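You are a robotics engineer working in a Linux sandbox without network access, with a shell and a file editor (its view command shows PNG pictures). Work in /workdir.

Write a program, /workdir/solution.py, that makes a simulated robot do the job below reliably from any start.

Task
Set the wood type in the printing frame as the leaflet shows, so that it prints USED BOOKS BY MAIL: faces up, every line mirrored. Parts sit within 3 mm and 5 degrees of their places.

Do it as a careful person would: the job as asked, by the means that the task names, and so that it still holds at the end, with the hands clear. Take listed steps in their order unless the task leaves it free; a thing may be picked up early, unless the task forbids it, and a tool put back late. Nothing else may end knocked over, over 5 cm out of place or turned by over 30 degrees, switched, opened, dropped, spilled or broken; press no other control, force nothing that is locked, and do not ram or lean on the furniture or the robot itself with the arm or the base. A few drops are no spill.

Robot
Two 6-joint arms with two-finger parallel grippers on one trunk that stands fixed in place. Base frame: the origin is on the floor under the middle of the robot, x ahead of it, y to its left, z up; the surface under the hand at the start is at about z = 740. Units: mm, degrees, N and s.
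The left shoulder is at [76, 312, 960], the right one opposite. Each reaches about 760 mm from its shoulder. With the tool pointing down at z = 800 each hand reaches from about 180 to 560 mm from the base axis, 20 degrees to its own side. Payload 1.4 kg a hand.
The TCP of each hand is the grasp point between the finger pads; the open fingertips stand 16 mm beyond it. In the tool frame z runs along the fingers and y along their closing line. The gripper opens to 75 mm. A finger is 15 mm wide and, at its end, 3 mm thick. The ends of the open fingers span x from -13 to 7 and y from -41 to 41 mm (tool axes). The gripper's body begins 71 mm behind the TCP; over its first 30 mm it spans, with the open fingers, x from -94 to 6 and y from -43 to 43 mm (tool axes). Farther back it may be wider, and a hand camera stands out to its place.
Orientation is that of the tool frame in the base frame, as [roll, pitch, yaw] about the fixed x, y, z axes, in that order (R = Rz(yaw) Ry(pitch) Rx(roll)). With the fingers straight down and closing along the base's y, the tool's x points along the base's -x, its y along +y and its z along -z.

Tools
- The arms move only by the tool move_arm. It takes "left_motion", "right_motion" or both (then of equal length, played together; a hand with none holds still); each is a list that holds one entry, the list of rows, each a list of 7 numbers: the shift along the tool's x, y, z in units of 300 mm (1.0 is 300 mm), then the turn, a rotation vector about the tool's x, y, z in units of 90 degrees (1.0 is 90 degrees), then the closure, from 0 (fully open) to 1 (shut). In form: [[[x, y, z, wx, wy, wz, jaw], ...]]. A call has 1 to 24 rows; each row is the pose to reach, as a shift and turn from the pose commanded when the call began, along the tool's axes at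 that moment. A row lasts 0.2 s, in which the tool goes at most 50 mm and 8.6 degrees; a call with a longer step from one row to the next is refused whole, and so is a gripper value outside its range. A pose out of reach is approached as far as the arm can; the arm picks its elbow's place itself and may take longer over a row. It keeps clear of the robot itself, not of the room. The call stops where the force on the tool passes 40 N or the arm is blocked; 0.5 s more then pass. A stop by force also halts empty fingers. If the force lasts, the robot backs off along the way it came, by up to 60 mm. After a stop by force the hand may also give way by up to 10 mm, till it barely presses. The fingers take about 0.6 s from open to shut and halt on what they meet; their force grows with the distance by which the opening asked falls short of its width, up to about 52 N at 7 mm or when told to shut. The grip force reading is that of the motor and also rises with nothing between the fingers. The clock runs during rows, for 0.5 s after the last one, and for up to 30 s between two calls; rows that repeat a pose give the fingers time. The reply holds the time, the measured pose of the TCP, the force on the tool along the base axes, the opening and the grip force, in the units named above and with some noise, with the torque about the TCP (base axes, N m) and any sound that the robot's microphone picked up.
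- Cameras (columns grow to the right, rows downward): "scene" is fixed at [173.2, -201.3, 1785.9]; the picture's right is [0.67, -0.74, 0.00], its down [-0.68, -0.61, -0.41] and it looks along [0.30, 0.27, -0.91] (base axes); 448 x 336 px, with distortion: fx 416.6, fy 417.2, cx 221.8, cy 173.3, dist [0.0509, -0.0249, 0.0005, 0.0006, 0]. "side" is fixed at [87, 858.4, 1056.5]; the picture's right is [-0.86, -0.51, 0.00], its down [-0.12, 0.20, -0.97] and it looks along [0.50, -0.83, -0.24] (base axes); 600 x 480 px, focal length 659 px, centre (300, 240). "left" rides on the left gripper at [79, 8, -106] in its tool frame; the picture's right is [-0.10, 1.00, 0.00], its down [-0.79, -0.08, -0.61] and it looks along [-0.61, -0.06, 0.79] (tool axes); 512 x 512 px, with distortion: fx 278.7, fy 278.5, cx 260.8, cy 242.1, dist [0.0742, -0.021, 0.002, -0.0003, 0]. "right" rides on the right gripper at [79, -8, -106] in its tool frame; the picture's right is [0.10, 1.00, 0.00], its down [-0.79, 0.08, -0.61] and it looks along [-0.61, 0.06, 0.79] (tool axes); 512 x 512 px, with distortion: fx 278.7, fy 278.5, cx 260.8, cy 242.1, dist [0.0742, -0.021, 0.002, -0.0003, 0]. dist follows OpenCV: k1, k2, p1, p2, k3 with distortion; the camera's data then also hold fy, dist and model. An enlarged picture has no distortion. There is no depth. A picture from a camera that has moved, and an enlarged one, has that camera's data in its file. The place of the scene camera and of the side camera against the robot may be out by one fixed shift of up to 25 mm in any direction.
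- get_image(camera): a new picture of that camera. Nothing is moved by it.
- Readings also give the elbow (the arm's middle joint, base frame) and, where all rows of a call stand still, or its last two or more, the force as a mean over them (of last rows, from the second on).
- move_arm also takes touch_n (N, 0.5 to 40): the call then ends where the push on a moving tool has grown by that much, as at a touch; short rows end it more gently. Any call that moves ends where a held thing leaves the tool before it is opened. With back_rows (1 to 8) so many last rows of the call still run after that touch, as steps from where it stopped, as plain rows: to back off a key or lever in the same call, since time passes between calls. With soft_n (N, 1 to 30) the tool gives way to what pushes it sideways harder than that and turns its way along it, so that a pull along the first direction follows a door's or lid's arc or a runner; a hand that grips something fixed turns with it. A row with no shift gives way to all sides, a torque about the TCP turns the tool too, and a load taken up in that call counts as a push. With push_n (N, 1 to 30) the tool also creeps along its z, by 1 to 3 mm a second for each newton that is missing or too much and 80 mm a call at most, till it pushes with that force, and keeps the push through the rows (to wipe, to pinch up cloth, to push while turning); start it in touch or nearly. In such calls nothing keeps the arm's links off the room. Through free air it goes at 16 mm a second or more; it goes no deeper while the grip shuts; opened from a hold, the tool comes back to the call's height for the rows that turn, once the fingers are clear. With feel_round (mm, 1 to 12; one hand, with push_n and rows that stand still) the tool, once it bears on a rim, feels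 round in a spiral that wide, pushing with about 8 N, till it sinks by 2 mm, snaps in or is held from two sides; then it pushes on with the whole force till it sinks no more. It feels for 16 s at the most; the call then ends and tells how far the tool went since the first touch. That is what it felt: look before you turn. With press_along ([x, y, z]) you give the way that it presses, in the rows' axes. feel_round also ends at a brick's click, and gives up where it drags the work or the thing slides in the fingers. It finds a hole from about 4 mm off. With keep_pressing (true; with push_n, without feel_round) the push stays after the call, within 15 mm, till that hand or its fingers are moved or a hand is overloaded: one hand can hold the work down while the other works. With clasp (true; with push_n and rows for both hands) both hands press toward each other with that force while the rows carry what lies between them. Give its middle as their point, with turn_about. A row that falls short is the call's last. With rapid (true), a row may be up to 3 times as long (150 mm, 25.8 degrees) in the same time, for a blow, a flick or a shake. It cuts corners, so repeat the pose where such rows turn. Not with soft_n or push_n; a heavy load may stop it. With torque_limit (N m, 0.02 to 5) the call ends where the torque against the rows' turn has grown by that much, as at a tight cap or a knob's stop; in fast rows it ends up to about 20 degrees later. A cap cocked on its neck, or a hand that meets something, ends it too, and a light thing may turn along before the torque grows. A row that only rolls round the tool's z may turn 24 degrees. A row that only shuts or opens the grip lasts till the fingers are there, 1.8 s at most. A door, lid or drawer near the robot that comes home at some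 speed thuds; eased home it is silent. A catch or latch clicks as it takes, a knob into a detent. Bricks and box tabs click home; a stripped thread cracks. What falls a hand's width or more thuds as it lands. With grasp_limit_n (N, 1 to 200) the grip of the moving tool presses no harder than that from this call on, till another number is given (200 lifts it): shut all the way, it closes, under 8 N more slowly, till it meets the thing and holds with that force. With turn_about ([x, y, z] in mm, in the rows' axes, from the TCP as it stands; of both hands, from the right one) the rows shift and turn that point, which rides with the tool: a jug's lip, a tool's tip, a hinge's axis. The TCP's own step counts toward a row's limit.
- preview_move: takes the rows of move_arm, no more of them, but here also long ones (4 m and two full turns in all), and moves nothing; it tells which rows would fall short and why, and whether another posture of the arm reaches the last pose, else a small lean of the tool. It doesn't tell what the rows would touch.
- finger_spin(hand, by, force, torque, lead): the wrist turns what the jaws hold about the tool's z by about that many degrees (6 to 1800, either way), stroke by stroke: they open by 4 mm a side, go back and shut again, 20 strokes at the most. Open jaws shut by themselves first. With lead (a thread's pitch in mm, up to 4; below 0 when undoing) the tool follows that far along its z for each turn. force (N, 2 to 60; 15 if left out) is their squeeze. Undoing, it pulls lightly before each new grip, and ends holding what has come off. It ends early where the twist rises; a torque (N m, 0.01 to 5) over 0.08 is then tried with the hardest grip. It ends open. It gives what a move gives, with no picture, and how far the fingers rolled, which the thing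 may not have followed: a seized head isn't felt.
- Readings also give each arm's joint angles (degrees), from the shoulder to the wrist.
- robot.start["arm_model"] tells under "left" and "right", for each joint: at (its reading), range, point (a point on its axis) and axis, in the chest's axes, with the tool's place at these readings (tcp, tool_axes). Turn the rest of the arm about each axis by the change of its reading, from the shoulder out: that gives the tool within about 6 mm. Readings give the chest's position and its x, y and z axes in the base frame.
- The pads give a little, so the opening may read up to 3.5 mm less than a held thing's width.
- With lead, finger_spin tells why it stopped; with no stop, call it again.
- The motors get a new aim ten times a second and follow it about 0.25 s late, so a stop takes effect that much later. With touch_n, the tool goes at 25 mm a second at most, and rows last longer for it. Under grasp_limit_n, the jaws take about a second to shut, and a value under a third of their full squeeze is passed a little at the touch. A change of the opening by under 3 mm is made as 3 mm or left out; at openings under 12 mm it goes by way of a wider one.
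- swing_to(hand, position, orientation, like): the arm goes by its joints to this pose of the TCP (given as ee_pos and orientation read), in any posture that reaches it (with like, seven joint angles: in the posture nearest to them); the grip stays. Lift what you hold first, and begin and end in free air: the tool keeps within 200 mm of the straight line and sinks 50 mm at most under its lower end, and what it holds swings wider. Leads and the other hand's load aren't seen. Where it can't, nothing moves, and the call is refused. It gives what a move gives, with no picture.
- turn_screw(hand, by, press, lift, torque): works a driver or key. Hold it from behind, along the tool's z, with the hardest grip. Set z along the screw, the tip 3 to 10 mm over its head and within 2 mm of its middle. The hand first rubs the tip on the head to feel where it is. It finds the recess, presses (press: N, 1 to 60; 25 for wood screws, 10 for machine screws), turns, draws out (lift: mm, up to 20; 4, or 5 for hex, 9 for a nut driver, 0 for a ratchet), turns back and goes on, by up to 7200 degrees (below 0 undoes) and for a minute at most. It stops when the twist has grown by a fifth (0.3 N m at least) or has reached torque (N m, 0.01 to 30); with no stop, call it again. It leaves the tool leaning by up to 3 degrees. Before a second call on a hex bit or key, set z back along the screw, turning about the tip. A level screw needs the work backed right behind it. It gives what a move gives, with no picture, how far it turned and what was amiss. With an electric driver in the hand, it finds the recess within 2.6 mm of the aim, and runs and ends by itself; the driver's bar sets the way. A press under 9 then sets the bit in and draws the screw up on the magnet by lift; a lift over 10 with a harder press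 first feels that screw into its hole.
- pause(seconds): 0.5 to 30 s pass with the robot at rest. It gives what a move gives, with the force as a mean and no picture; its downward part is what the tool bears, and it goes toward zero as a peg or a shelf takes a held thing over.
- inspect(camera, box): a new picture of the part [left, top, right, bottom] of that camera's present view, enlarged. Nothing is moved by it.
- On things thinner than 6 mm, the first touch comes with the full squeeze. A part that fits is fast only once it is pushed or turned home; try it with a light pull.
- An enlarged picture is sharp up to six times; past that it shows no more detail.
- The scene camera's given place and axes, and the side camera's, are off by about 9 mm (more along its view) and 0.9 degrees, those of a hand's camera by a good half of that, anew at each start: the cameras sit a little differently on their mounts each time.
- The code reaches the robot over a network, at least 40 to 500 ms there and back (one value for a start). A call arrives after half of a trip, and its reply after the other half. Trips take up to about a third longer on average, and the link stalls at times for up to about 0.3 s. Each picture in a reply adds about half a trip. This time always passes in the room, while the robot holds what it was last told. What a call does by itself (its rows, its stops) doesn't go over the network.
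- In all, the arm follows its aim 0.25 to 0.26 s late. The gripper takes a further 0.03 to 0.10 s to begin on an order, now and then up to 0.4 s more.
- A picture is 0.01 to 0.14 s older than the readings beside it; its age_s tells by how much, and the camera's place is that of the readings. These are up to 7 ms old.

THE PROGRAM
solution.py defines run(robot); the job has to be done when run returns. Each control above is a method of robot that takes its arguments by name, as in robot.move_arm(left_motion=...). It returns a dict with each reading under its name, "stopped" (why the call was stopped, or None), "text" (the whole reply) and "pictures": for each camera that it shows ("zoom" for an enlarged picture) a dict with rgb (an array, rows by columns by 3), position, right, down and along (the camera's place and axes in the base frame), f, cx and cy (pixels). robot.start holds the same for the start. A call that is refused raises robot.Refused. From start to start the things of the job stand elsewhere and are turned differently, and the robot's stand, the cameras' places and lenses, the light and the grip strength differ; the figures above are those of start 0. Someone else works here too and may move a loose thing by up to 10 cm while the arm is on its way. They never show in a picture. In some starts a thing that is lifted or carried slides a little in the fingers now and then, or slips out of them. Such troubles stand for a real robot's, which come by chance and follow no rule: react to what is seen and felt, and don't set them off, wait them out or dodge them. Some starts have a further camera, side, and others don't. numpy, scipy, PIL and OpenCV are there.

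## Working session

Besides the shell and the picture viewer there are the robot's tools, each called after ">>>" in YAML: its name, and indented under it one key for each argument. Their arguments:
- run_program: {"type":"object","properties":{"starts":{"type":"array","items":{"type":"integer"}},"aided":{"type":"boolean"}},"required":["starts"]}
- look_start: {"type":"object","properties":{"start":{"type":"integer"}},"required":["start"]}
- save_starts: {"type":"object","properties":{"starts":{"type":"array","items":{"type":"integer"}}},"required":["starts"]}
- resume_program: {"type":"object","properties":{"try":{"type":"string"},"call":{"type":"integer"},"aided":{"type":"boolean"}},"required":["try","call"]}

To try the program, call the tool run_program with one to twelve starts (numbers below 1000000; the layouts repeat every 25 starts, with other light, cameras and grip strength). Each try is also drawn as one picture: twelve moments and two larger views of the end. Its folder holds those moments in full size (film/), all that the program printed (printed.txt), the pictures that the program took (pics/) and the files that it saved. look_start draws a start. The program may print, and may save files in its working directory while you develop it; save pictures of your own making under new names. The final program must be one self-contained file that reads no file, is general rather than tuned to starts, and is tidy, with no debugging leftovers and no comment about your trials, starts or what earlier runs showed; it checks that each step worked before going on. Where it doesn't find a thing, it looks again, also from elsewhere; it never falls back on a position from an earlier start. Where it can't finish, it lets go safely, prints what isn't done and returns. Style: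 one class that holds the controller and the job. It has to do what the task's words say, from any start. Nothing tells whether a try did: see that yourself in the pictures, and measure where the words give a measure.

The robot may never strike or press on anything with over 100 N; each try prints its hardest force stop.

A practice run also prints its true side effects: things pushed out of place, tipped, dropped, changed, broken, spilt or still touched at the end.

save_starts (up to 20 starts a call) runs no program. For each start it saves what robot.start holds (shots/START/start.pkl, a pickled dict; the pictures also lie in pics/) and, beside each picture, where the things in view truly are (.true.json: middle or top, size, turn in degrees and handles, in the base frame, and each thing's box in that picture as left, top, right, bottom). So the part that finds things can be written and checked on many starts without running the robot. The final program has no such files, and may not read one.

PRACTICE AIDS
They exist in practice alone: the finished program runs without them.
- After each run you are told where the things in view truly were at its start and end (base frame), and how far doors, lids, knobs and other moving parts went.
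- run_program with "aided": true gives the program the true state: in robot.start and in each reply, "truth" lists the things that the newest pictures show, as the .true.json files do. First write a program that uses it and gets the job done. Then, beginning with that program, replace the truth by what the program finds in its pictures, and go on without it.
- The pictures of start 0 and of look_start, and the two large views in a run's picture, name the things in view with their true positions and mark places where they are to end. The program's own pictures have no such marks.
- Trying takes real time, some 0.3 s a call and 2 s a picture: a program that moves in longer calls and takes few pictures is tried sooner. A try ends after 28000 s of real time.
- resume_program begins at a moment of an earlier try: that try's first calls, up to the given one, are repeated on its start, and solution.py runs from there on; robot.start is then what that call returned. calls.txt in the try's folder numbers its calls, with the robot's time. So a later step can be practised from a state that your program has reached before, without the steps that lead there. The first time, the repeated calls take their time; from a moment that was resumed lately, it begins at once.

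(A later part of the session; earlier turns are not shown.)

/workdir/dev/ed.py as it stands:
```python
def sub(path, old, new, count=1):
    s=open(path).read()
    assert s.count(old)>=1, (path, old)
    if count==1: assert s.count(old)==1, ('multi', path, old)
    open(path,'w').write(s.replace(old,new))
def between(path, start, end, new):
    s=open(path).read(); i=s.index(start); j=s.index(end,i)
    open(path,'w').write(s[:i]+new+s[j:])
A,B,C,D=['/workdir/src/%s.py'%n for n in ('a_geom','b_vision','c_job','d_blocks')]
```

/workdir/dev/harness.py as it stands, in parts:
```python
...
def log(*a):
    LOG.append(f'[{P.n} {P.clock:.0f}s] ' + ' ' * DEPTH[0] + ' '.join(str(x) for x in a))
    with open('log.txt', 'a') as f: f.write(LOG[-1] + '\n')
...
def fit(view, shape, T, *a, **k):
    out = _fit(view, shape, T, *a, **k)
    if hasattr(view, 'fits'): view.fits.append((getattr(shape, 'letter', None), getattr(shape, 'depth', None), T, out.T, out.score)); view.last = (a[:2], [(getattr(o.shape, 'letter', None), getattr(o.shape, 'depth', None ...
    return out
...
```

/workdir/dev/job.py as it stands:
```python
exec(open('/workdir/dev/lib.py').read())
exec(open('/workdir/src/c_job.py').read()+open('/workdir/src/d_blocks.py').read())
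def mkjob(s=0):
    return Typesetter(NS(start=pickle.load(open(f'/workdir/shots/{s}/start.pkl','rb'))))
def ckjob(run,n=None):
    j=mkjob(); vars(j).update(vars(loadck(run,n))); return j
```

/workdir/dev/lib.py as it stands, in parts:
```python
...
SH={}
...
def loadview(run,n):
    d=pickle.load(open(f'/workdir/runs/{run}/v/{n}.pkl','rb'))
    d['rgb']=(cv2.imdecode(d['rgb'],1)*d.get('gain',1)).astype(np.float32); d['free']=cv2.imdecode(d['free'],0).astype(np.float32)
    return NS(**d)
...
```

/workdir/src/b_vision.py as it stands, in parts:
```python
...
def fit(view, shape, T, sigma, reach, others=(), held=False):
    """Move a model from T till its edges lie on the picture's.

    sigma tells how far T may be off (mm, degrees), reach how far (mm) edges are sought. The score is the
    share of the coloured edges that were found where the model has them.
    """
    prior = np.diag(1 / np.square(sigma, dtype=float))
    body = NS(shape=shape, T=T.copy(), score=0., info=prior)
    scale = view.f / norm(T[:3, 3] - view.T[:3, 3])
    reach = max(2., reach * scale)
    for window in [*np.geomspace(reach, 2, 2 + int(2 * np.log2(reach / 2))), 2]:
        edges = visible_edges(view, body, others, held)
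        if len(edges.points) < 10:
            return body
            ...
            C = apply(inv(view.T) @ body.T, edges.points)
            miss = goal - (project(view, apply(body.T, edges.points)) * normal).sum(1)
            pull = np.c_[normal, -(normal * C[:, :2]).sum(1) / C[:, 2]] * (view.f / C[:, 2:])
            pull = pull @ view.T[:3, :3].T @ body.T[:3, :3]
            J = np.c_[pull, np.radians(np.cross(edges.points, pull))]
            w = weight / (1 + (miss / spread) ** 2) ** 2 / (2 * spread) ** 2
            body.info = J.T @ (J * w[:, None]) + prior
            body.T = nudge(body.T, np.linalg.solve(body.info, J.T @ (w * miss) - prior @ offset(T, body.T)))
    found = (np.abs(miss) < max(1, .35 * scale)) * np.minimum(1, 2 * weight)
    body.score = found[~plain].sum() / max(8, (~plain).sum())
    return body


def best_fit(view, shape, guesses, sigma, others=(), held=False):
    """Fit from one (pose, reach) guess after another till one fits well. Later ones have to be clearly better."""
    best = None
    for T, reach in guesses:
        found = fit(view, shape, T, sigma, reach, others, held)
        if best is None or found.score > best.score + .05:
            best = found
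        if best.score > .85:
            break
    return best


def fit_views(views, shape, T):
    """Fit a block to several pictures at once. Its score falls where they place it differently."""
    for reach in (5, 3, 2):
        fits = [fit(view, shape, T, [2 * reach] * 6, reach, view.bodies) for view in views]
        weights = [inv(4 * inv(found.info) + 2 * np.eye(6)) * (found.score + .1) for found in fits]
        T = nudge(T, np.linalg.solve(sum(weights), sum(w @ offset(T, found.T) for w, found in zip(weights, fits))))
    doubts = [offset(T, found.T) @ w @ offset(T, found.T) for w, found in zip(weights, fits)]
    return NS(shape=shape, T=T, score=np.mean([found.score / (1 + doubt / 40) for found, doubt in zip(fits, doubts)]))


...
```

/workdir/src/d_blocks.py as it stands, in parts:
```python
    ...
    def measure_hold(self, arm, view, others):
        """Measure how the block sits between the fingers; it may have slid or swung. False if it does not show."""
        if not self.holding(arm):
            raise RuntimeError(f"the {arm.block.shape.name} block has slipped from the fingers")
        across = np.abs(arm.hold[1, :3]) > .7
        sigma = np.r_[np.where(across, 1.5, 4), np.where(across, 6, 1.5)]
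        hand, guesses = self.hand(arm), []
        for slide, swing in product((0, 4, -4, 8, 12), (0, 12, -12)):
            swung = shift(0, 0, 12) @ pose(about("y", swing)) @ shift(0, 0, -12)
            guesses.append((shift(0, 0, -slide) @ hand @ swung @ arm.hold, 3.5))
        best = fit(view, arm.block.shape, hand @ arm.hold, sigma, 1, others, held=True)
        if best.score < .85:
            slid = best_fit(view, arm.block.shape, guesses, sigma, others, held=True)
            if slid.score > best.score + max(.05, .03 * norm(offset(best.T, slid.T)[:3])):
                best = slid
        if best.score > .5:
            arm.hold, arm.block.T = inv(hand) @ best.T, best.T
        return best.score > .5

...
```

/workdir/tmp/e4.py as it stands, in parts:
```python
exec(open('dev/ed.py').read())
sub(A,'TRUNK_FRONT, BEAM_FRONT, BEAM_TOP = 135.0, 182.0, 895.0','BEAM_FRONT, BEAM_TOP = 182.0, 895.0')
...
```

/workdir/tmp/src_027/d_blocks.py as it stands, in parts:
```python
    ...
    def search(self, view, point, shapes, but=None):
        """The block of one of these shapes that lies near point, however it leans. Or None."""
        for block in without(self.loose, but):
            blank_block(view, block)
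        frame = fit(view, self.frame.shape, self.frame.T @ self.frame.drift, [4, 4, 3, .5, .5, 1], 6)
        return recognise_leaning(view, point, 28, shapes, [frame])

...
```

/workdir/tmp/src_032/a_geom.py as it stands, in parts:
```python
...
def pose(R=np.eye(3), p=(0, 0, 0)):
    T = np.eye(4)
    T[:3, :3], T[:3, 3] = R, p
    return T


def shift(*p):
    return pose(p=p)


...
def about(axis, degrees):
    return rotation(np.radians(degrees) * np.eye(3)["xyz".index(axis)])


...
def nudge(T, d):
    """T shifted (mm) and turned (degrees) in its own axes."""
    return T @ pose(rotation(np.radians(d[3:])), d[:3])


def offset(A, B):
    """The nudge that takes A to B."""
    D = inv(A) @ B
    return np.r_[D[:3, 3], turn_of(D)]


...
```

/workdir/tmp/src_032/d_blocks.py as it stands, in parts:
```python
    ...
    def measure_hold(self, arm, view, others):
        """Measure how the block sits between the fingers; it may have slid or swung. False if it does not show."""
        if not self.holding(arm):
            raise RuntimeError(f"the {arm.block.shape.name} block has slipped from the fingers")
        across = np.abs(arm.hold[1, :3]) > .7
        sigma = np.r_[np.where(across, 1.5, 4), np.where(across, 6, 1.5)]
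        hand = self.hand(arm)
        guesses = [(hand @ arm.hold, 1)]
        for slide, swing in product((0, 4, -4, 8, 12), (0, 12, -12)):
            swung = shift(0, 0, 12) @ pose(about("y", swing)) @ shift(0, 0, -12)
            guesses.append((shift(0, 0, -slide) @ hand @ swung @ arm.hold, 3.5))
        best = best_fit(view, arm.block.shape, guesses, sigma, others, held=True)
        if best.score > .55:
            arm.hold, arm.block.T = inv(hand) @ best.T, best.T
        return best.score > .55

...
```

```bash
cd /workdir && cp -r src tmp/src_034 && python3 - <<'E'
exec(open('dev/ed.py').read())
sub(B,'''    found = (np.abs(miss) < max(1, .35 * scale)) * np.minimum(1, 2 * weight)
    body.score = found[~plain].sum() / max(8, (~plain).sum())
''','''    found = (np.abs(miss) < max(1, .35 * scale)) * np.minimum(1, np.where(plain, 8, 2) * weight)
    counted = ~plain | (held and not shape.glyph)
    body.score = found[counted].sum() / max(8, counted.sum())
    body.old = found[~plain].sum() / max(8, (~plain).sum()); body.n = counted.sum()
''')
E
cat > tmp/t5.py <<'E'
exec(open('/workdir/dev/job.py').read())
import re,glob,os,sys
np.set_printoptions(precision=1,suppress=True)
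def ck_before(R,n): return max(k for k in (int(f.split('_')[-1][:-4]) for f in glob.glob(f'/workdir/runs/{R}/ck_*.pkl')) if k<=n)
runs=sorted(glob.glob('/workdir/runs/03[0124]_*')+glob.glob('/workdir/runs/029_*'))[int(sys.argv[1])::2]
for run in runs:
    R=os.path.basename(run)
    L=open(run+'/log.txt').read().split('\n')
    holds=[int(re.match(r'\[(\d+)',l)[1]) for i,l in enumerate(L) if re.search(r'\] +hold \[',l)]
    j=None
    for n in holds:
        try: d=pickle.load(open(f'{run}/v/{n}.pkl','rb'))
        except Exception: continue
        F=[f for f in d['fits'] if f[0] is not None]
        if not F or F[0][0]!=' ': continue
        v=loadview(R,n)
        if j is None: j=ckjob(R,ck_before(R,n))
        else: j=ckjob(R,ck_before(R,n))
        arm=j.arms[v.name]; sh=SH[' ',36]
        frs=[f for f in v.fits if f[0] is None]
        others=[NS(shape=j.frame.shape,T=max(frs,key=lambda f:f[4])[3])] if frs else []
        hand=v.T@inv(nudge(arm.eye,arm.mount)); hold=inv(hand)@F[0][2]
        across = np.abs(hold[1, :3]) > .7
        sigma = np.r_[np.where(across, 1.5, 4), np.where(across, 6, 1.5)]
        first=fit(v,sh,hand@hold,sigma,1,others,True); res=[]
        for slide, swing in product((0, 4, -4, 8, 12), (0, 12, -12)):
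            swung = shift(0, 0, 12) @ pose(about("y", swing)) @ shift(0, 0, -12)
            res.append(fit(v,sh,shift(0, 0, -slide) @ hand @ swung @ hold,sigma,3.5,others,True))
        far=[r for r in res if norm(offset(first.T,r.T)[:3])>2.5]; near=[r for r in res if norm(offset(first.T,r.T)[:3])<=2.5]
        bf=max(far,key=lambda r:r.score,default=None); bn=max(near,key=lambda r:r.score,default=None)
        f=lambda r:'-' if r is None else '%.2f(%.2f n%d) d%.0f'%(r.score,getattr(r,'old',0),getattr(r,'n',0),norm(offset(first.T,r.T)[:3]))
        print(R[2:],n,'first',f(first),'| near',f(bn),'| far',f(bf),'| hold',hold[:3,3],flush=True)
E
(python3 tmp/t5.py 0 > tmp/t5a.txt 2>&1 & python3 tmp/t5.py 1 > tmp/t5b.txt 2>&1; wait); cat tmp/t5a.txt tmp/t5b.txt | wc -l; cat tmp/t5a.txt tmp/t5b.txt | sort | awk '{split($4,a,"("); split($13,b,"("); if (a[1]<.75 || b[1]>a[1]-.1) print}' | cut -c1-150
```

```text
235
0_start50 759 first 0.77(0.86 n80) d0 | near 0.81(0.88 n80) d0 | far 0.54(0.60 n79) d4 | hold [ 0.5  0.1 25.8]
0_start50 763 first 0.79(0.75 n74) d0 | near 0.77(0.73 n74) d0 | far 0.61(0.51 n63) d4 | hold [ 0.4 -0.2 27.5]
0_start50 765 first 0.69(0.61 n54) d0 | near 0.75(0.66 n54) d2 | far 0.67(0.66 n27) d13 | hold [ 1.3 -0.2 25.8]
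0_start51 613 first 0.20(0.13 n70) d0 | near 0.45(0.41 n80) d2 | far 0.94(0.90 n73) d4 | hold [-7.8  0.3 25.4]
0_start51 618 first 0.92(0.90 n74) d0 | near 0.93(0.90 n73) d0 | far 0.87(0.76 n45) d8 | hold [-10.4   0.   26.6]
0_start51 623 first 0.95(0.93 n72) d0 | near 0.96(0.93 n72) d0 | far 0.85(0.68 n44) d7 | hold [-10.3   0.5  26. ]
0_start51 625 first 0.91(0.84 n75) d0 | near 0.91(0.84 n75) d0 | far 0.85(0.52 n46) d6 | hold [-10.1   0.1  26.5]
0_start52 627 first 0.85(0.86 n79) d0 | near 0.93(0.86 n80) d1 | far 0.74(0.74 n73) d3 | hold [-2.4  0.1 24.9]
0_start52 630 first 0.91(0.91 n80) d0 | near 0.94(0.91 n79) d0 | far 0.69(0.78 n80) d3 | hold [-2.5  0.1 26.9]
0_start52 635 first 0.92(0.88 n76) d0 | near 0.92(0.89 n77) d0 | far 0.54(0.61 n78) d3 | hold [-2.   0.3 27.3]
0_start52 637 first 0.88(0.82 n74) d0 | near 0.88(0.82 n74) d0 | far 0.55(0.68 n72) d3 | hold [-2.7 -0.2 27.6]
0_start53 794 first 0.92(0.96 n81) d0 | near 0.92(0.98 n81) d1 | far 0.25(0.05 n81) d13 | hold [-1.9 -0.4 20.9]
0_start53 814 first 0.35(0.41 n78) d0 | near 0.97(0.95 n80) d2 | far 0.58(0.87 n80) d4 | hold [-1.6 -0.6 25.1]
0_start53 819 first 0.95(0.94 n80) d0 | near 0.96(0.95 n81) d0 | far 0.56(0.65 n80) d3 | hold [-3.4 -0.1 25.1]
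0_start53 821 first 0.96(0.97 n80) d0 | near 0.97(0.97 n80) d0 | far 0.50(0.47 n80) d3 | hold [-3.1 -0.2 26.1]
0_start53 823 first 0.93(0.88 n81) d0 | near 0.94(0.90 n81) d0 | far 0.53(0.53 n81) d6 | hold [-3.5 -0.4 26. ]
0_start54 685 first 0.49(0.51 n80) d0 | near 0.90(0.94 n80) d2 | far 0.73(0.83 n81) d3 | hold [-2.   0.1 24.8]
0_start54 688 first 0.79(0.79 n81) d0 | near 0.79(0.79 n81) d0 | far 0.74(0.82 n81) d3 | hold [-4.8  0.3 24.1]
0_start54 690 first 0.84(0.86 n81) d0 | near 0.85(0.87 n80) d1 | far 0.58(0.58 n81) d3 | hold [-4.9  0.2 24.3]
0_start54 694 first 0.91(0.92 n78) d0 | near 0.91(0.92 n79) d0 | far 0.58(0.62 n80) d4 | hold [-3.6  0.4 23.2]
0_start54 696 first 0.86(0.86 n80) d0 | near 0.86(0.87 n81) d0 | far 0.65(0.77 n80) d4 | hold [-4.8  0.  23.4]
0_start54 698 first 0.66(0.57 n79) d0 | near 0.66(0.57 n79) d0 | far 0.65(0.58 n81) d3 | hold [-3.9 -0.3 23.3]
0_start55 653 first 0.98(1.00 n78) d0 | near 0.98(1.00 n78) d0 | far 0.59(0.90 n80) d4 | hold [-2.8  0.  24.9]
0_start55 656 first 0.93(1.00 n81) d0 | near 0.94(1.00 n81) d0 | far 0.47(0.53 n81) d7 | hold [-2.5 -0.  26.5]
0_start55 658 first 0.87(0.99 n79) d0 | near 0.87(0.99 n79) d0 | far 0.72(0.85 n81) d3 | hold [-3.1  0.  26.4]
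0_start56 591 first 0.98(1.00 n79) d0 | near 1.00(1.00 n79) d0 | far 0.71(0.96 n79) d3 | hold [-0.6 -0.2 25.2]
0_start56 594 first 0.99(0.98 n81) d0 | near 1.00(1.00 n81) d0 | far 0.39(0.41 n81) d7 | hold [-1.5 -0.2 23.6]
0_start56 597 first 0.95(0.96 n76) d0 | near 0.97(0.96 n76) d0 | far 0.63(0.73 n81) d3 | hold [-2.   0.5 23.8]
0_start56 599 first 0.89(0.95 n54) d0 | near 0.91(0.97 n55) d0 | far 0.73(0.91 n56) d3 | hold [-1.3 -0.4 23.6]
0_start57 611 first 0.53(0.72 n75) d0 | near 0.92(0.95 n80) d2 | far 0.73(0.98 n80) d3 | hold [-0.3  0.2 26.2]
0_start57 613 first 0.94(0.93 n80) d0 | near 0.94(0.93 n80) d0 | far 0.56(0.72 n78) d3 | hold [ 0.9  0.4 26.6]
0_start57 615 first 0.91(0.90 n81) d0 | near 0.93(0.89 n81) d0 | far 0.73(0.82 n79) d3 | hold [ 1.4 -0.1 25.9]
0_start58 638 first 0.23(0.18 n81) d0 | near 0.60(0.52 n81) d2 | far 0.57(0.47 n81) d3 | hold [ 0.5  1.  22.4]
0_start58 654 first 0.81(0.75 n80) d0 | near 0.85(0.81 n80) d1 | far 0.59(0.71 n80) d4 | hold [ 1.1 -0.9 26.3]
0_start58 658 first 0.67(0.77 n80) d0 | near 0.88(0.86 n81) d2 | far 0.63(0.75 n80) d3 | hold [ 1.7  0.2 25.3]
0_start58 663 first 0.83(0.78 n79) d0 | near 0.83(0.79 n80) d1 | far 0.50(0.60 n76) d3 | hold [ 0.5  0.  25.6]
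0_start58 666 first 0.76(0.72 n77) d0 | near 0.75(0.70 n75) d1 | far 0.61(0.51 n79) d3 | hold [ 0.6 -0.5 25.4]
0_start58 669 first 0.66(0.78 n70) d0 | near 0.84(0.81 n71) d2 | far 0.59(0.70 n71) d3 | hold [ 2.1  0.1 24.9]
0_start58 672 first 0.70(0.84 n69) d0 | near 0.83(0.77 n70) d1 | far 0.53(0.34 n62) d3 | hold [ 1.1 -0.3 25.7]
0_start58 674 first 0.56(0.69 n53) d0 | near 0.56(0.69 n53) d1 | far 0.83(0.75 n51) d3 | hold [ 1.9  0.2 25.6]
0_start59 713 first 0.45(0.27 n81) d0 | near 0.81(0.81 n79) d1 | far 0.66(0.80 n81) d3 | hold [ 3.4  0.1 26. ]
0_start59 716 first 0.57(0.51 n68) d0 | near 0.63(0.54 n67) d1 | far 0.55(0.59 n56) d11 | hold [ 4.8 -0.2 26.6]
0_start59 721 first 0.39(0.42 n70) d0 | near 0.49(0.55 n67) d1 | far 0.47(0.52 n81) d9 | hold [ 9.7  0.5 33.8]
0_start59 725 first 0.13(0.12 n81) d0 | near - | far 0.46(0.56 n81) d9 | hold [ 8.9  0.6 34.3]
0_start59 754 first 0.37(0.36 n76) d0 | near 0.88(0.92 n79) d1 | far 0.84(0.90 n79) d3 | hold [-1.9  0.1 24.5]
0_start59 757 first 0.89(0.98 n81) d0 | near 0.89(0.98 n81) d0 | far 0.79(0.95 n81) d4 | hold [-3.3 -0.  23.9]
0_start59 760 first 0.78(0.81 n75) d0 | near 0.79(0.82 n75) d0 | far 0.80(0.84 n75) d3 | hold [-2.9  0.2 24.1]
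0_start59 765 first 0.73(0.74 n77) d0 | near 0.75(0.74 n77) d0 | far 0.87(0.85 n77) d3 | hold [-3.   0.2 24.1]
0_start59 767 first 0.79(0.82 n78) d0 | near 0.85(0.86 n78) d0 | far 0.82(0.79 n78) d3 | hold [-4.8  0.2 26.6]
0_start59 769 first 0.94(0.91 n56) d0 | near 0.95(0.92 n56) d0 | far 0.73(0.85 n56) d3 | hold [-4.5 -0.6 27.2]
0_start60 776 first 0.72(0.70 n70) d0 | near 0.72(0.70 n70) d0 | far 0.68(0.77 n37) d3 | hold [ 3.1  0.8 23.8]
0_start60 793 first 0.23(0.23 n77) d0 | near 0.84(0.71 n80) d1 | far 0.47(0.49 n79) d4 | hold [-1.1  0.6 25.7]
0_start60 797 first 0.69(0.78 n81) d0 | near 0.86(0.76 n80) d2 | far 0.56(0.72 n81) d3 | hold [-3.2  0.6 26. ]
0_start60 800 first 0.76(0.81 n79) d0 | near 0.81(0.74 n79) d1 | far 0.40(0.17 n79) d6 | hold [-2.3  0.2 27.4]
0_start60 802 first 0.74(0.80 n75) d0 | near 0.74(0.80 n75) d0 | far 0.63(0.76 n80) d4 | hold [-2.9  0.4 27.2]
0_start61 642 first 0.93(0.95 n80) d0 | near 0.95(0.96 n79) d0 | far 0.76(0.82 n81) d5 | hold [ 3.7 -0.2 26.7]
0_start61 644 first 0.86(0.88 n70) d0 | near 0.90(0.94 n70) d0 | far 0.67(0.79 n69) d4 | hold [ 2.4  0.3 26.7]
0_start61 646 first 0.91(0.97 n53) d0 | near 0.91(0.97 n53) d0 | far 0.79(0.81 n53) d3 | hold [ 3.1  0.2 26.2]
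1_start75 663 first 0.89(0.96 n79) d0 | near 0.90(0.96 n80) d0 | far 0.47(0.58 n77) d8 | hold [-0.   0.1 26.1]
1_start75 666 first 0.80(0.88 n73) d0 | near 0.82(0.88 n73) d0 | far 0.56(0.46 n63) d4 | hold [ 1.1 -0.1 26.4]
1_start75 668 first 0.87(0.86 n56) d0 | near 0.88(0.88 n56) d0 | far 0.74(0.85 n55) d3 | hold [ 1.4 -0.1 25.7]
1_start76 766 first 0.94(0.92 n81) d0 | near 0.94(0.92 n81) d0 | far 0.68(0.60 n81) d5 | hold [-3.   0.3 20.9]
1_start76 783 first 0.99(1.00 n78) d0 | near 1.00(1.00 n77) d0 | far 0.55(0.74 n77) d4 | hold [-2.  -0.3 25.3]
1_start76 788 first 0.99(1.00 n81) d0 | near 0.99(1.00 n81) d0 | far 0.52(0.55 n81) d5 | hold [-1.5 -0.1 25.4]
1_start76 790 first 0.95(0.92 n81) d0 | near 0.95(0.92 n81) d0 | far 0.69(0.70 n81) d3 | hold [-1.1 -0.4 25.8]
1_start77 624 first 0.25(0.17 n80) d0 | near 0.78(0.68 n79) d2 | far 0.54(0.71 n80) d4 | hold [-1.7 -0.8 25.1]
1_start77 629 first 0.82(0.76 n79) d0 | near 0.90(0.85 n72) d2 | far 0.66(0.77 n77) d5 | hold [-3.   0.1 24.2]
1_start77 632 first 0.87(0.81 n81) d0 | near 0.88(0.81 n81) d0 | far 0.64(0.70 n80) d3 | hold [-2.9 -0.  24.7]
1_start77 634 first 0.82(0.79 n81) d0 | near 0.84(0.79 n81) d0 | far 0.63(0.75 n81) d4 | hold [-2.   0.1 23.4]
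1_start78 737 first 0.87(0.93 n81) d0 | near 0.91(0.96 n81) d0 | far 0.70(0.74 n81) d7 | hold [-2.3 -0.  21.5]
1_start78 760 first 0.80(0.85 n80) d0 | near 0.99(0.99 n80) d2 | far 0.60(0.88 n80) d4 | hold [-1.8 -0.9 25.4]
1_start78 765 first 0.97(0.96 n80) d0 | near 0.99(0.98 n80) d0 | far 0.57(0.66 n80) d3 | hold [-2.3 -0.4 25.1]
1_start78 770 first 0.94(0.93 n80) d0 | near 0.96(0.94 n80) d0 | far 0.51(0.59 n80) d4 | hold [-3.4 -0.1 27.2]
1_start78 772 first 0.94(0.93 n81) d0 | near 0.96(0.95 n80) d0 | far 0.53(0.59 n80) d3 | hold [-3.2  0.3 27.3]
1_start78 774 first 0.94(0.89 n81) d0 | near 0.94(0.89 n81) d0 | far 0.53(0.75 n64) d3 | hold [-3.3 -0.4 27.3]
1_start79 670 first 0.62(0.65 n78) d0 | near 0.91(0.93 n80) d1 | far 0.65(0.76 n81) d3 | hold [-1.6 -0.2 25.1]
1_start79 675 first 0.87(0.86 n81) d0 | near 0.90(0.89 n81) d0 | far 0.68(0.71 n81) d3 | hold [-2.8  0.4 23.2]
1_start79 677 first 0.72(0.63 n80) d0 | near 0.73(0.64 n81) d0 | far 0.63(0.52 n81) d5 | hold [-2.  -0.  23.1]
1_start79 681 first 0.88(0.81 n79) d0 | near 0.91(0.87 n78) d2 | far 0.63(0.56 n79) d3 | hold [-1.3  0.3 22.2]
1_start79 684 first 0.95(0.97 n80) d0 | near 0.98(0.98 n78) d0 | far 0.73(0.75 n79) d3 | hold [-2.6  0.1 23.4]
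1_start79 687 first 0.90(0.89 n76) d0 | near 0.91(0.89 n76) d0 | far 0.73(0.76 n81) d3 | hold [-2.6 -0.2 23.7]
1_start79 689 first 0.64(0.64 n79) d0 | near 0.72(0.65 n80) d1 | far 0.62(0.40 n53) d11 | hold [-2.1 -0.1 23.6]
1_start80 695 first 0.89(0.82 n77) d0 | near 0.81(0.82 n78) d1 | far 0.73(0.62 n79) d3 | hold [-2.1 -0.1 24.8]
1_start80 699 first 0.81(0.93 n81) d0 | near 0.82(0.94 n81) d0 | far 0.44(0.53 n81) d3 | hold [-2.6 -0.  25.5]
1_start80 704 first 0.76(0.92 n81) d0 | near 0.83(0.79 n81) d0 | far 0.68(0.82 n81) d3 | hold [-2.5  0.  25.4]
1_start80 706 first 0.74(0.88 n81) d0 | near 0.74(0.88 n81) d0 | far 0.60(0.77 n74) d3 | hold [-2.4 -0.1 25.3]
1_start81 651 first 0.99(0.98 n80) d0 | near 0.99(0.98 n80) d0 | far 0.78(0.98 n80) d3 | hold [-0.8 -0.1 25. ]
1_start81 654 first 0.98(0.98 n80) d0 | near 0.99(0.98 n80) d0 | far 0.68(0.87 n80) d5 | hold [-2.4 -0.1 26.9]
1_start81 659 first 1.00(1.00 n78) d0 | near 1.00(1.00 n79) d0 | far 0.67(0.77 n80) d3 | hold [-2.8  0.1 27.8]
1_start81 662 first 0.99(0.98 n81) d0 | near 0.99(0.98 n81) d0 | far 0.54(0.66 n81) d3 | hold [-2.5  0.2 27.7]
1_start81 664 first 0.95(0.95 n51) d0 | near 0.97(0.95 n51) d0 | far 0.90(0.97 n50) d3 | hold [-3.   0.2 27.5]
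1_start82 590 first 0.39(0.60 n81) d0 | near 0.51(0.76 n79) d1 | far 0.99(1.00 n79) d4 | hold [-1.4  0.3 26.1]
1_start82 593 first 0.79(0.98 n72) d0 | near 0.99(0.98 n75) d1 | far 0.75(0.94 n72) d3 | hold [ 3.  -0.1 27.2]
1_start82 597 first 0.84(0.97 n79) d0 | near 0.98(0.97 n78) d1 | far 0.71(0.87 n78) d3 | hold [ 2.8  0.4 27.3]
1_start82 599 first 0.80(0.91 n81) d0 | near 0.83(0.96 n80) d0 | far 0.72(0.85 n81) d3 | hold [ 2.5  0.3 27.6]
1_start83 628 first 0.18(0.18 n81) d0 | near 0.37(0.20 n81) d1 | far 0.69(0.61 n81) d5 | hold [ 1.5 -0.8 22.9]
1_start83 646 first 0.89(0.87 n79) d0 | near 0.91(0.89 n80) d0 | far 0.43(0.52 n81) d6 | hold [-0.7  0.2 26.3]
1_start83 650 first 0.89(0.86 n76) d0 | near 0.89(0.86 n76) d0 | far 0.70(0.62 n78) d3 | hold [-0.3  0.3 27.4]
1_start83 652 first 0.82(0.74 n53) d0 | near 0.84(0.76 n53) d0 | far 0.81(0.73 n53) d3 | hold [-0.5  0.1 28.2]
1_start84 707 first 0.27(0.20 n80) d0 | near 0.81(0.83 n79) d2 | far 0.65(0.79 n81) d3 | hold [ 3.1  0.3 26.5]
1_start84 710 first 0.73(0.70 n73) d0 | near 0.73(0.70 n73) d0 | far 0.62(0.63 n55) d10 | hold [ 5.9  0.1 26.4]
1_start84 712 first 0.67(0.55 n53) d0 | near 0.74(0.67 n52) d1 | far 0.78(0.78 n22) d11 | hold [ 5.2 -0.  26.1]
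1_start85 697 first 0.88(0.80 n79) d0 | near 0.88(0.80 n79) d0 | far 0.67(0.73 n79) d6 | hold [ 3.  -0.6 26.7]
1_start85 702 first 0.90(0.85 n79) d0 | near 0.91(0.86 n79) d0 | far 0.66(0.72 n80) d5 | hold [ 2.1 -0.  27.9]
1_start85 704 first 0.74(0.66 n81) d0 | near 0.76(0.71 n81) d1 | far 0.61(0.71 n80) d3 | hold [ 2.6 -0.1 27.9]
1_start86 680 first 0.72(0.78 n80) d0 | near 0.90(0.90 n80) d1 | far 0.72(0.77 n81) d4 | hold [ 3.6  1.1 26.1]
1_start86 682 first 0.95(0.98 n75) d0 | near 0.95(0.98 n75) d0 | far 0.76(0.93 n75) d4 | hold [ 2.8 -0.3 28.6]
1_start86 687 first 0.94(0.96 n63) d0 | near 0.94(0.96 n63) d0 | far 0.56(0.46 n74) d3 | hold [ 2.8  0.1 27.7]
1_start86 689 first 0.96(0.98 n72) d0 | near 0.96(0.98 n72) d0 | far 0.71(0.90 n71) d4 | hold [ 2.3  0.3 28.1]
1_start86 691 first 0.85(0.87 n55) d0 | near 0.88(0.88 n54) d0 | far 0.69(0.79 n58) d4 | hold [ 2.9 -0.3 26.9]
2_start100 1072 first 0.83(0.95 n78) d0 | near 0.93(0.94 n78) d0 | far 0.58(0.65 n78) d3 | hold [ 0.2 -0.1 26.4]
2_start100 1077 first 0.88(0.88 n64) d0 | near 0.92(0.93 n64) d0 | far 0.74(0.81 n67) d3 | hold [ 1.7  0.3 26.9]
2_start100 1080 first 0.90(0.99 n77) d0 | near 0.99(0.98 n77) d0 | far 0.64(0.53 n48) d12 | hold [ 1.4  0.3 26.4]
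2_start100 1085 first 0.88(0.96 n70) d0 | near 0.91(0.98 n71) d0 | far 0.68(0.70 n76) d3 | hold [ 1.2 -0.2 26. ]
2_start100 1088 first 0.89(0.94 n80) d0 | near 0.88(0.94 n79) d0 | far 0.41(0.40 n56) d13 | hold [ 1.9  0.1 26.1]
2_start100 1090 first 0.86(0.85 n53) d0 | near 0.87(0.84 n53) d0 | far 0.84(0.95 n53) d3 | hold [ 2.1  0.2 26.2]
2_start101 701 first 0.59(0.75 n70) d0 | near 0.61(0.78 n70) d2 | far 0.94(0.92 n73) d3 | hold [-6.9  0.5 25.3]
2_start101 704 first 0.95(0.93 n78) d0 | near 0.96(0.94 n79) d0 | far 0.88(0.77 n46) d7 | hold [-8.8  0.5 26.7]
2_start101 706 first 0.93(0.88 n78) d0 | near 0.93(0.88 n78) d0 | far 0.86(0.62 n45) d4 | hold [-8.9 -0.1 27.1]
2_start102 1032 first 0.94(0.89 n77) d0 | near 0.95(0.91 n77) d0 | far 0.52(0.78 n79) d3 | hold [-1.2  0.6 25.5]
2_start102 1037 first 0.89(0.88 n75) d0 | near 0.93(0.92 n75) d0 | far 0.70(0.78 n75) d3 | hold [-1.8  0.1 25.4]
2_start102 1042 first 0.92(0.92 n77) d0 | near 0.93(0.94 n78) d0 | far 0.75(0.85 n75) d3 | hold [-1.2  0.3 25.2]
2_start102 1044 first 0.86(0.75 n81) d0 | near 0.87(0.77 n81) d1 | far 0.58(0.71 n81) d6 | hold [-1.1 -0.  25.2]
2_start103 1303 first 0.99(1.00 n81) d0 | near 0.99(1.00 n81) d0 | far 0.60(0.59 n81) d4 | hold [-1.6  0.  20.9]
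2_start103 1320 first 0.99(0.98 n80) d0 | near 0.99(0.98 n80) d0 | far 0.59(0.90 n79) d3 | hold [-2.3 -0.3 25. ]
2_start103 1324 first 0.95(0.94 n80) d0 | near 0.98(0.98 n80) d0 | far 0.54(0.63 n80) d3 | hold [-3.6  0.1 24.2]
2_start103 1326 first 0.96(0.92 n81) d0 | near 0.96(0.92 n81) d0 | far 0.56(0.85 n81) d3 | hold [-2.5 -0.2 24.8]
2_start104 1010 first 0.47(0.51 n80) d0 | near 0.94(0.98 n80) d2 | far 0.66(0.81 n81) d4 | hold [-2.   0.3 25.2]
2_start104 1013 first 0.81(0.84 n79) d0 | near 0.84(0.85 n79) d1 | far 0.59(0.63 n81) d3 | hold [-3.2 -0.2 23.6]
2_start104 1015 first 0.65(0.44 n76) d0 | near 0.65(0.47 n75) d2 | far 0.60(0.51 n81) d5 | hold [-3.1  0.  23.5]
2_start105 727 first 0.95(1.00 n78) d0 | near 0.94(1.00 n78) d0 | far 0.69(1.00 n77) d3 | hold [-2.5 -0.4 24.5]
2_start105 730 first 0.83(0.97 n81) d0 | near 0.87(0.97 n81) d0 | far 0.48(0.57 n81) d7 | hold [-2.3  0.3 25.5]
2_start105 732 first 0.81(0.96 n81) d0 | near 0.93(0.93 n81) d1 | far 0.87(0.84 n81) d3 | hold [-2.6  0.  25.2]
2_start105 737 first 0.84(0.94 n78) d0 | near 0.91(0.89 n77) d1 | far 0.71(0.83 n79) d3 | hold [-2.2  0.1 25.6]
2_start105 740 first 0.78(0.98 n81) d0 | near 0.89(0.95 n80) d1 | far 0.86(0.87 n81) d3 | hold [-2.4 -0.3 25.4]
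2_start105 742 first 0.83(0.96 n81) d0 | near 0.83(0.95 n80) d0 | far 0.52(0.67 n61) d5 | hold [-1.9  0.5 24.9]
2_start106 960 first 0.68(0.77 n79) d0 | near 0.98(0.96 n79) d0 | far 0.74(0.91 n80) d5 | hold [-2.4 -0.7 25.5]
2_start106 964 first 0.98(0.96 n81) d0 | near 0.98(0.96 n81) d0 | far 0.74(0.92 n80) d6 | hold [-2.9 -0.3 23.7]
2_start106 969 first 0.98(0.98 n81) d0 | near 0.99(0.98 n81) d0 | far 0.59(0.70 n81) d3 | hold [-3.6 -0.5 23.5]
2_start106 971 first 1.00(1.00 n81) d0 | near 1.00(1.00 n81) d0 | far 0.59(0.68 n81) d3 | hold [-3.3  0.1 23.7]
2_start106 973 first 0.96(0.95 n55) d0 | near 0.96(0.95 n55) d0 | far 0.90(0.86 n54) d3 | hold [-3.7  0.3 24.3]
2_start107 711 first 0.25(0.22 n79) d0 | near 0.72(0.81 n81) d2 | far 0.91(0.84 n80) d3 | hold [ 1.8 -0.9 26.3]
2_start107 713 first 0.92(0.90 n80) d0 | near 0.94(0.91 n80) d0 | far 0.26(0.29 n81) d6 | hold [-0.9 -0.  24.9]
2_start107 715 first 0.95(0.93 n81) d0 | near 0.95(0.93 n81) d0 | far 0.62(0.91 n80) d3 | hold [-1.2  0.1 24.6]
2_start109 1092 first 0.23(0.27 n81) d0 | near 0.76(0.71 n80) d1 | far 0.44(0.56 n80) d7 | hold [ 3.   0.2 26.5]
2_start109 1095 first 0.64(0.55 n67) d0 | near 0.64(0.55 n67) d0 | far 0.63(0.79 n55) d9 | hold [ 6.4 -0.2 24.8]
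2_start109 1100 first 0.48(0.58 n76) d0 | near 0.47(0.59 n74) d1 | far 0.62(0.75 n78) d9 | hold [ 9.8 -0.7 33.3]
2_start109 1105 first 0.45(0.53 n75) d0 | near 0.49(0.58 n75) d1 | far 0.62(0.62 n75) d3 | hold [ 3.5 -0.2 28.2]
2_start109 1110 first 0.40(0.46 n76) d0 | near 0.39(0.46 n76) d0 | far 0.47(0.59 n80) d8 | hold [ 8.2 -0.4 34.7]
2_start109 1114 first 0.48(0.57 n78) d0 | near 0.49(0.59 n78) d0 | far 0.66(0.82 n78) d4 | hold [ 1.9 -0.7 29.5]
2_start109 1116 first 0.46(0.60 n70) d0 | near 0.48(0.62 n74) d2 | far 0.67(0.80 n58) d10 | hold [ 4.5  0.2 25.8]
2_start109 1122 first 0.42(0.50 n81) d0 | near 0.43(0.51 n81) d0 | far 0.45(0.54 n81) d8 | hold [ 8.  -0.  34.4]
2_start109 1154 first 0.76(0.72 n80) d0 | near 0.76(0.73 n81) d0 | far 0.58(0.71 n80) d5 | hold [ 3.1  0.  26.6]
2_start109 1156 first 0.67(0.55 n74) d0 | near 0.61(0.54 n75) d0 | far 0.65(0.54 n75) d3 | hold [ 3.3 -0.4 26.2]
2_start109 1159 first 0.51(0.63 n67) d0 | near - | far 0.66(0.77 n78) d9 | hold [ 7.2 -0.  34.5]
2_start109 1162 first 0.44(0.56 n75) d0 | near 0.40(0.46 n74) d2 | far 0.62(0.78 n59) d9 | hold [ 1.2 -0.4 28.7]
2_start109 1166 first 0.55(0.69 n68) d0 | near - | far 0.67(0.77 n81) d9 | hold [ 8.1 -0.3 33.5]
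2_start109 1171 first 0.40(0.53 n60) d0 | near 0.66(0.52 n61) d0 | far 0.62(0.69 n54) d9 | hold [ 1.1 -0.4 28.7]
2_start109 1173 first 0.43(0.52 n77) d0 | near 0.46(0.57 n76) d2 | far 0.55(0.62 n73) d6 | hold [ 5.  -1.1 36.9]
2_start109 1178 first 0.28(0.29 n81) d0 | near 0.28(0.29 n81) d0 | far 0.83(0.95 n81) d9 | hold [ 7.7  0.  34.1]
2_start109 1203 first 0.87(0.91 n74) d0 | near 0.87(0.90 n78) d0 | far 0.59(0.69 n78) d6 | hold [ 0.  -0.3 26.1]
2_start109 1208 first 0.78(0.89 n79) d0 | near 0.90(0.88 n80) d0 | far 0.49(0.59 n81) d5 | hold [-0.9  0.2 28. ]
2_start109 1213 first 0.81(0.86 n73) d0 | near 0.81(0.86 n73) d0 | far 0.48(0.30 n63) d4 | hold [-1.6  0.1 27.8]
2_start109 1217 first 0.80(0.79 n78) d0 | near 0.81(0.87 n79) d1 | far 0.55(0.65 n55) d13 | hold [-1.7  0.4 28.6]
2_start109 1219 first 0.69(0.68 n52) d0 | near 0.74(0.70 n55) d2 | far 0.91(0.91 n22) d12 | hold [-1.4 -0.1 28.6]
4_start109 1091 first 0.19(0.22 n80) d0 | near 0.79(0.77 n79) d2 | far 0.60(0.73 n80) d3 | hold [ 3.4 -0.  25.8]
4_start109 1096 first 0.58(0.45 n64) d0 | near 0.62(0.50 n65) d0 | far 0.69(0.85 n53) d10 | hold [ 5.  -0.3 26.3]
4_start109 1101 first 0.42(0.51 n78) d0 | near 0.42(0.51 n77) d0 | far 0.48(0.62 n79) d8 | hold [ 9.2 -0.2 34.4]
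4_start109 1103 first 0.45(0.55 n73) d0 | near 0.46(0.55 n73) d0 | far 0.49(0.59 n80) d8 | hold [ 9.  -0.3 34.3]
4_start109 1105 first 0.72(0.85 n54) d0 | near 0.72(0.85 n54) d0 | far 0.62(0.81 n57) d4 | hold [ 9.  -0.3 33.9]
9_start29 664 first 0.94(0.98 n79) d0 | near 0.94(0.98 n79) d0 | far 0.60(0.81 n81) d3 | hold [-2.3  0.3 25.2]
9_start29 668 first 0.92(0.92 n80) d0 | near 0.94(0.96 n80) d0 | far 0.72(0.88 n81) d3 | hold [-1.7  0.2 27.1]
9_start29 672 first 0.89(0.91 n81) d0 | near 0.87(0.91 n81) d0 | far 0.58(0.63 n81) d3 | hold [-2.6  0.3 25.9]
9_start29 674 first 0.71(0.52 n81) d0 | near 0.71(0.52 n81) d0 | far 0.53(0.46 n80) d4 | hold [-2.   0.9 26.4]
9_start29 677 first 0.86(0.93 n81) d0 | near 0.86(0.83 n81) d1 | far 0.66(0.78 n81) d3 | hold [-1.5  0.7 26.9]
9_start29 790 first 0.53(0.61 n81) d0 | near 0.97(0.95 n77) d1 | far 0.61(0.86 n77) d4 | hold [-2.   0.2 25.6]
9_start29 793 first 0.93(0.97 n81) d0 | near 0.95(0.99 n81) d0 | far 0.71(0.88 n81) d3 | hold [-3.6  0.3 24.9]
9_start29 796 first 0.83(0.83 n81) d0 | near 0.84(0.83 n81) d0 | far 0.58(0.64 n81) d3 | hold [-3.6  1.  25.6]
9_start29 798 first 0.63(0.55 n80) d0 | near 0.63(0.55 n80) d0 | far 0.59(0.39 n81) d4 | hold [-3.5  0.8 25.8]
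9_start29 801 first 0.93(0.98 n81) d0 | near 0.93(0.98 n81) d0 | far 0.69(0.76 n81) d4 | hold [-3.6  0.9 25.6]
9_start29 858 first 0.92(0.96 n81) d0 | near 0.95(0.98 n81) d0 | far 0.60(0.70 n81) d4 | hold [-1.6  0.3 25.4]
9_start29 861 first 0.96(1.00 n81) d0 | near 0.96(1.00 n81) d0 | far 0.63(0.83 n81) d3 | hold [-3.4  0.3 26.4]
9_start29 865 first 0.74(0.82 n80) d0 | near 0.77(0.73 n79) d2 | far 0.52(0.53 n79) d4 | hold [-2.6  0.4 26.6]
9_start29 867 first 0.61(0.49 n79) d0 | near 0.34(0.33 n81) d2 | far 0.68(0.46 n81) d4 | hold [-3.1  0.6 26.6]
9_start30 654 first 0.82(0.81 n80) d0 | near 0.94(0.92 n80) d1 | far 0.57(0.54 n77) d3 | hold [-2.5 -0.  24.9]
9_start30 657 first 0.74(0.85 n81) d0 | near 0.87(0.93 n81) d2 | far 0.67(0.60 n81) d8 | hold [-2.3  0.2 23.6]
9_start30 662 first 0.82(0.91 n79) d0 | near 0.89(0.86 n80) d2 | far 0.66(0.78 n81) d3 | hold [-2.9 -0.1 25.7]
9_start30 664 first 0.83(0.81 n81) d0 | near 0.83(0.81 n81) d0 | far 0.46(0.51 n81) d6 | hold [-2.8  0.2 25.7]
9_start31 594 first 0.95(0.96 n81) d0 | near 0.95(0.96 n81) d0 | far 0.72(0.85 n80) d5 | hold [-2.9  0.6 24.7]
9_start31 596 first 0.99(0.98 n75) d0 | near 0.99(0.98 n75) d0 | far 0.73(0.95 n81) d3 | hold [-2.9  0.7 24.5]
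9_start31 598 first 0.95(0.93 n57) d0 | near 0.96(0.95 n56) d0 | far 0.83(0.78 n56) d3 | hold [-3.2  0.5 24.7]
9_start32 1127 first 0.66(0.60 n72) d0 | near - | far 0.91(0.94 n74) d3 | hold [-5.4  1.9 22.2]
9_start32 1143 first 0.95(0.95 n78) d0 | near 0.97(0.97 n78) d0 | far 0.57(0.55 n80) d5 | hold [-3.3 -0.1 25.2]
9_start32 1148 first 0.97(0.96 n77) d0 | near 0.97(0.96 n77) d0 | far 0.59(0.61 n81) d3 | hold [-3.2  0.2 25. ]
9_start32 1153 first 0.99(0.98 n81) d0 | near 0.99(0.98 n81) d0 | far 0.62(0.67 n81) d3 | hold [-3.5  0.3 25.6]
9_start32 1155 first 0.88(0.76 n50) d0 | near 0.88(0.76 n50) d0 | far 0.82(0.78 n41) d3 | hold [-3.3  0.3 26. ]
9_start32 664 first 0.29(0.15 n80) d0 | near 0.51(0.84 n79) d2 | far 0.92(0.86 n80) d3 | hold [ 0.5  1.5 26. ]
9_start32 667 first 0.95(0.89 n75) d0 | near 0.95(0.88 n76) d0 | far 0.64(0.71 n81) d3 | hold [ 2.7  0.3 25.4]
9_start32 672 first 0.91(0.89 n80) d0 | near 0.93(0.91 n80) d0 | far 0.51(0.62 n81) d4 | hold [ 2.8 -0.1 26.6]
9_start32 674 first 0.97(0.97 n80) d0 | near 0.97(0.97 n80) d0 | far 0.57(0.71 n81) d3 | hold [ 3.2  0.  25.3]
9_start32 884 first 0.30(0.05 n78) d0 | near 0.24(0.22 n79) d2 | far 0.59(0.58 n81) d6 | hold [-2.   1.4 29.3]
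9_start32 888 first 0.46(0.46 n79) d0 | near 0.45(0.49 n79) d2 | far 0.60(0.42 n63) d4 | hold [-7.7  0.4 27.6]
9_start32 893 first 0.72(0.65 n46) d0 | near 0.76(0.78 n46) d1 | far 0.74(0.62 n46) d3 | hold [-10.2  -0.6  25.9]
9_start32 897 first 0.69(0.80 n46) d0 | near 0.67(0.77 n46) d0 | far 0.75(0.29 n43) d8 | hold [-10.9  -0.3  25.5]
9_start32 899 first 0.73(0.59 n46) d0 | near 0.73(0.59 n46) d0 | far 0.74(0.53 n48) d15 | hold [-10.8  -0.4  24.7]
9_start32 903 first 0.54(0.82 n44) d0 | near 0.54(0.82 n44) d0 | far 0.62(0.68 n46) d5 | hold [-13.9   0.3  27.9]
9_start32 908 first 0.58(0.70 n47) d0 | near 0.58(0.70 n47) d0 | far 0.80(0.52 n46) d3 | hold [-14.    0.1  28.2]
9_start32 910 first 0.56(0.69 n52) d0 | near 0.56(0.69 n52) d0 | far 0.80(0.48 n44) d3 | hold [-13.9   0.   28.7]
9_start32 912 first 0.42(0.53 n59) d0 | near 0.43(0.54 n58) d0 | far 0.73(0.47 n52) d5 | hold [-14.5   0.5  28.6]
9_start32 916 first 0.65(0.67 n45) d0 | near 0.65(0.67 n45) d0 | far 0.66(0.62 n46) d3 | hold [-11.8   0.   25.1]
9_start32 921 first 0.50(0.63 n59) d0 | near 0.51(0.68 n59) d0 | far 0.57(0.67 n46) d4 | hold [-13.9   0.3  28.3]
9_start32 926 first 0.53(0.52 n50) d0 | near 0.54(0.56 n50) d0 | far 0.74(0.42 n43) d3 | hold [-14.4   0.3  29. ]
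9_start32 930 first 0.43(0.44 n66) d0 | near 0.57(0.70 n46) d2 | far 0.59(0.59 n46) d6 | hold [-14.1  -0.3  29.2]
9_start33 643 first 0.88(0.90 n79) d0 | near 0.88(0.90 n79) d0 | far 0.43(0.50 n80) d4 | hold [-0.4 -0.5 26.1]
9_start33 647 first 0.75(0.68 n79) d0 | near 0.88(0.90 n73) d1 | far 0.69(0.85 n77) d3 | hold [ 0.7  0.  26. ]
9_start33 652 first 0.88(0.87 n68) d0 | near 0.91(0.90 n68) d0 | far 0.60(0.75 n67) d3 | hold [ 0.7 -0.1 24.6]
9_start33 655 first 0.88(0.90 n75) d0 | near 0.91(0.88 n75) d0 | far 0.68(0.84 n73) d3 | hold [ 0.3 -0.1 25.8]
9_start33 657 first 0.81(0.76 n53) d0 | near 0.81(0.76 n52) d0 | far 0.69(0.78 n51) d3 | hold [ 0.7 -0.1 25.7]
9_start34 628 first 0.80(0.78 n64) d0 | near 0.81(0.80 n64) d0 | far 0.63(0.64 n65) d7 | hold [-2.4 -0.  20.9]
9_start34 645 first 0.91(0.91 n78) d0 | near 0.91(0.91 n78) d0 | far 0.74(0.94 n80) d4 | hold [-1.9  0.  25. ]
9_start34 647 first 0.85(0.89 n79) d0 | near 0.84(0.90 n79) d0 | far 0.67(0.80 n79) d3 | hold [-2.   0.5 24.6]
9_start34 649 first 0.84(0.77 n57) d0 | near 0.87(0.82 n56) d0 | far 0.70(0.78 n55) d3 | hold [-0.7  0.3 24.3]
9_start35 889 first 0.24(0.20 n77) d0 | near 0.48(0.76 n75) d1 | far 0.90(0.87 n76) d3 | hold [ 2.5  1.3 26.3]
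9_start35 892 first 0.90(0.86 n80) d0 | near 0.90(0.86 n80) d0 | far 0.67(0.72 n80) d5 | hold [ 4.9  0.1 26.7]
9_start35 894 first 0.85(0.82 n81) d0 | near 0.87(0.83 n81) d1 | far 0.67(0.76 n81) d4 | hold [ 4.6  0.4 26.6]
9_start36 632 first 0.33(0.31 n80) d0 | near - | far 0.85(0.91 n78) d3 | hold [ 3.6  0.3 26.3]
9_start36 636 first 0.81(0.87 n80) d0 | near 0.90(0.93 n80) d1 | far 0.77(0.79 n81) d3 | hold [ 0.6  0.1 26.2]
9_start36 640 first 0.81(0.92 n70) d0 | near 0.87(0.92 n69) d0 | far 0.72(0.82 n69) d6 | hold [ 0.2  0.3 25.7]
9_start36 642 first 0.80(0.86 n54) d0 | near 0.81(0.86 n54) d0 | far 0.70(0.79 n53) d3 | hold [ 0.5 -0.3 27.1]
9_start36 693 first 0.61(0.66 n73) d0 | near 0.82(0.80 n73) d2 | far 0.65(0.60 n73) d3 | hold [-2.3  9.6 13.5]
9_start36 730 first 0.93(0.91 n81) d0 | near 0.93(0.91 n81) d0 | far 0.87(0.79 n46) d8 | hold [-6.2  0.5 22.9]
9_start36 758 first 0.85(0.91 n79) d0 | near 0.91(0.90 n79) d0 | far 0.50(0.61 n79) d3 | hold [-2.1 -0.  25.3]
9_start36 763 first 0.78(0.92 n80) d0 | near 0.92(0.91 n80) d0 | far 0.66(0.80 n80) d5 | hold [-2.5 -0.3 24.8]
9_start36 768 first 0.76(0.92 n78) d0 | near 0.79(0.73 n77) d2 | far 0.62(0.77 n78) d5 | hold [-3.   0.1 24.3]
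9_start36 770 first 0.93(0.91 n60) d0 | near 0.95(0.93 n60) d1 | far 0.70(0.88 n60) d4 | hold [-1.9 -0.4 24. ]
```

```bash
cd /workdir && python3 - <<'E'
exec(open('dev/ed.py').read())
sub(B,'''    counted = ~plain | (held and not shape.glyph)
    body.score = found[counted].sum() / max(8, counted.sum())
    body.old = found[~plain].sum() / max(8, (~plain).sum()); body.n = counted.sum()
''','''    counted, fewest = (found, 40) if held and not shape.glyph else (found[~plain], 8)
    body.score = counted.sum() / max(fewest, len(counted))
''')
sub(B,'''    share of the coloured edges that were found where the model has them.
''','''    share of the coloured edges that were found where the model has them; a held blank's other edges count too.
''')
between(B,'def best_fit(','def fit_views(','''def best_fit(view, shape, guesses, sigma, others=(), held=False):
    """Fit from one (pose, reach) guess after another till one fits well.

    Later ones have to be clearly better, and for a held block the more so the farther it would have slid.
    """
    best = None
    for T, reach in guesses:
        found = fit(view, shape, T, sigma, reach, others, held)
        found.rank = found.score - held * .03 * max(0, norm(offset(guesses[0][0], found.T)[:3]) - 2)
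        if best is None or found.rank > best.rank + .05:
            best = found
        if best.score > .85:
            break
    return best


''')
between(D,'        hand, guesses = self.hand(arm), []','        if best.score > .5:','''        hand = self.hand(arm)
        guesses = [(hand @ arm.hold, 1)]
        for slide, swing in product((0, 4, -4, 8, 12), (0, 12, -12)):
            swung = shift(0, 0, 12) @ pose(about("y", swing)) @ shift(0, 0, -12)
            guesses.append((shift(0, 0, -slide) @ hand @ swung @ arm.hold, 3.5))
        best = best_fit(view, arm.block.shape, guesses, sigma, others, held=True)
''')
E
sed -n '/^def best_fit/,/^def fit_views/p' src/b_vision.py | head -30; sed -n '/def measure_hold/,/def pick/p' src/d_blocks.py
dev/build.sh dev 'job.insert(job.arms["right"], job.slots[15]); job.work()' 032_start109 1088
```

```text
def best_fit(view, shape, guesses, sigma, others=(), held=False):
    """Fit from one (pose, reach) guess after another till one fits well.

    Later ones have to be clearly better, and for a held block the more so the farther it would have slid.
    """
    best = None
    for T, reach in guesses:
        found = fit(view, shape, T, sigma, reach, others, held)
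        found.rank = found.score - held * .03 * max(0, norm(offset(guesses[0][0], found.T)[:3]) - 2)
        if best is None or found.rank > best.rank + .05:
            best = found
        if best.score > .85:
            break
    return best


def fit_views(views, shape, T):
    def measure_hold(self, arm, view, others):
        """Measure how the block sits between the fingers; it may have slid or swung. False if it does not show."""
        if not self.holding(arm):
            raise RuntimeError(f"the {arm.block.shape.name} block has slipped from the fingers")
        across = np.abs(arm.hold[1, :3]) > .7
        sigma = np.r_[np.where(across, 1.5, 4), np.where(across, 6, 1.5)]
        hand = self.hand(arm)
        guesses = [(hand @ arm.hold, 1)]
        for slide, swing in product((0, 4, -4, 8, 12), (0, 12, -12)):
            swung = shift(0, 0, 12) @ pose(about("y", swing)) @ shift(0, 0, -12)
            guesses.append((shift(0, 0, -slide) @ hand @ swung @ arm.hold, 3.5))
        best = best_fit(view, arm.block.shape, guesses, sigma, others, held=True)
        if best.score > .5:
            arm.hold, arm.block.T = inv(hand) @ best.T, best.T
        return best.score > .5

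    def pick(self, block, way):
```

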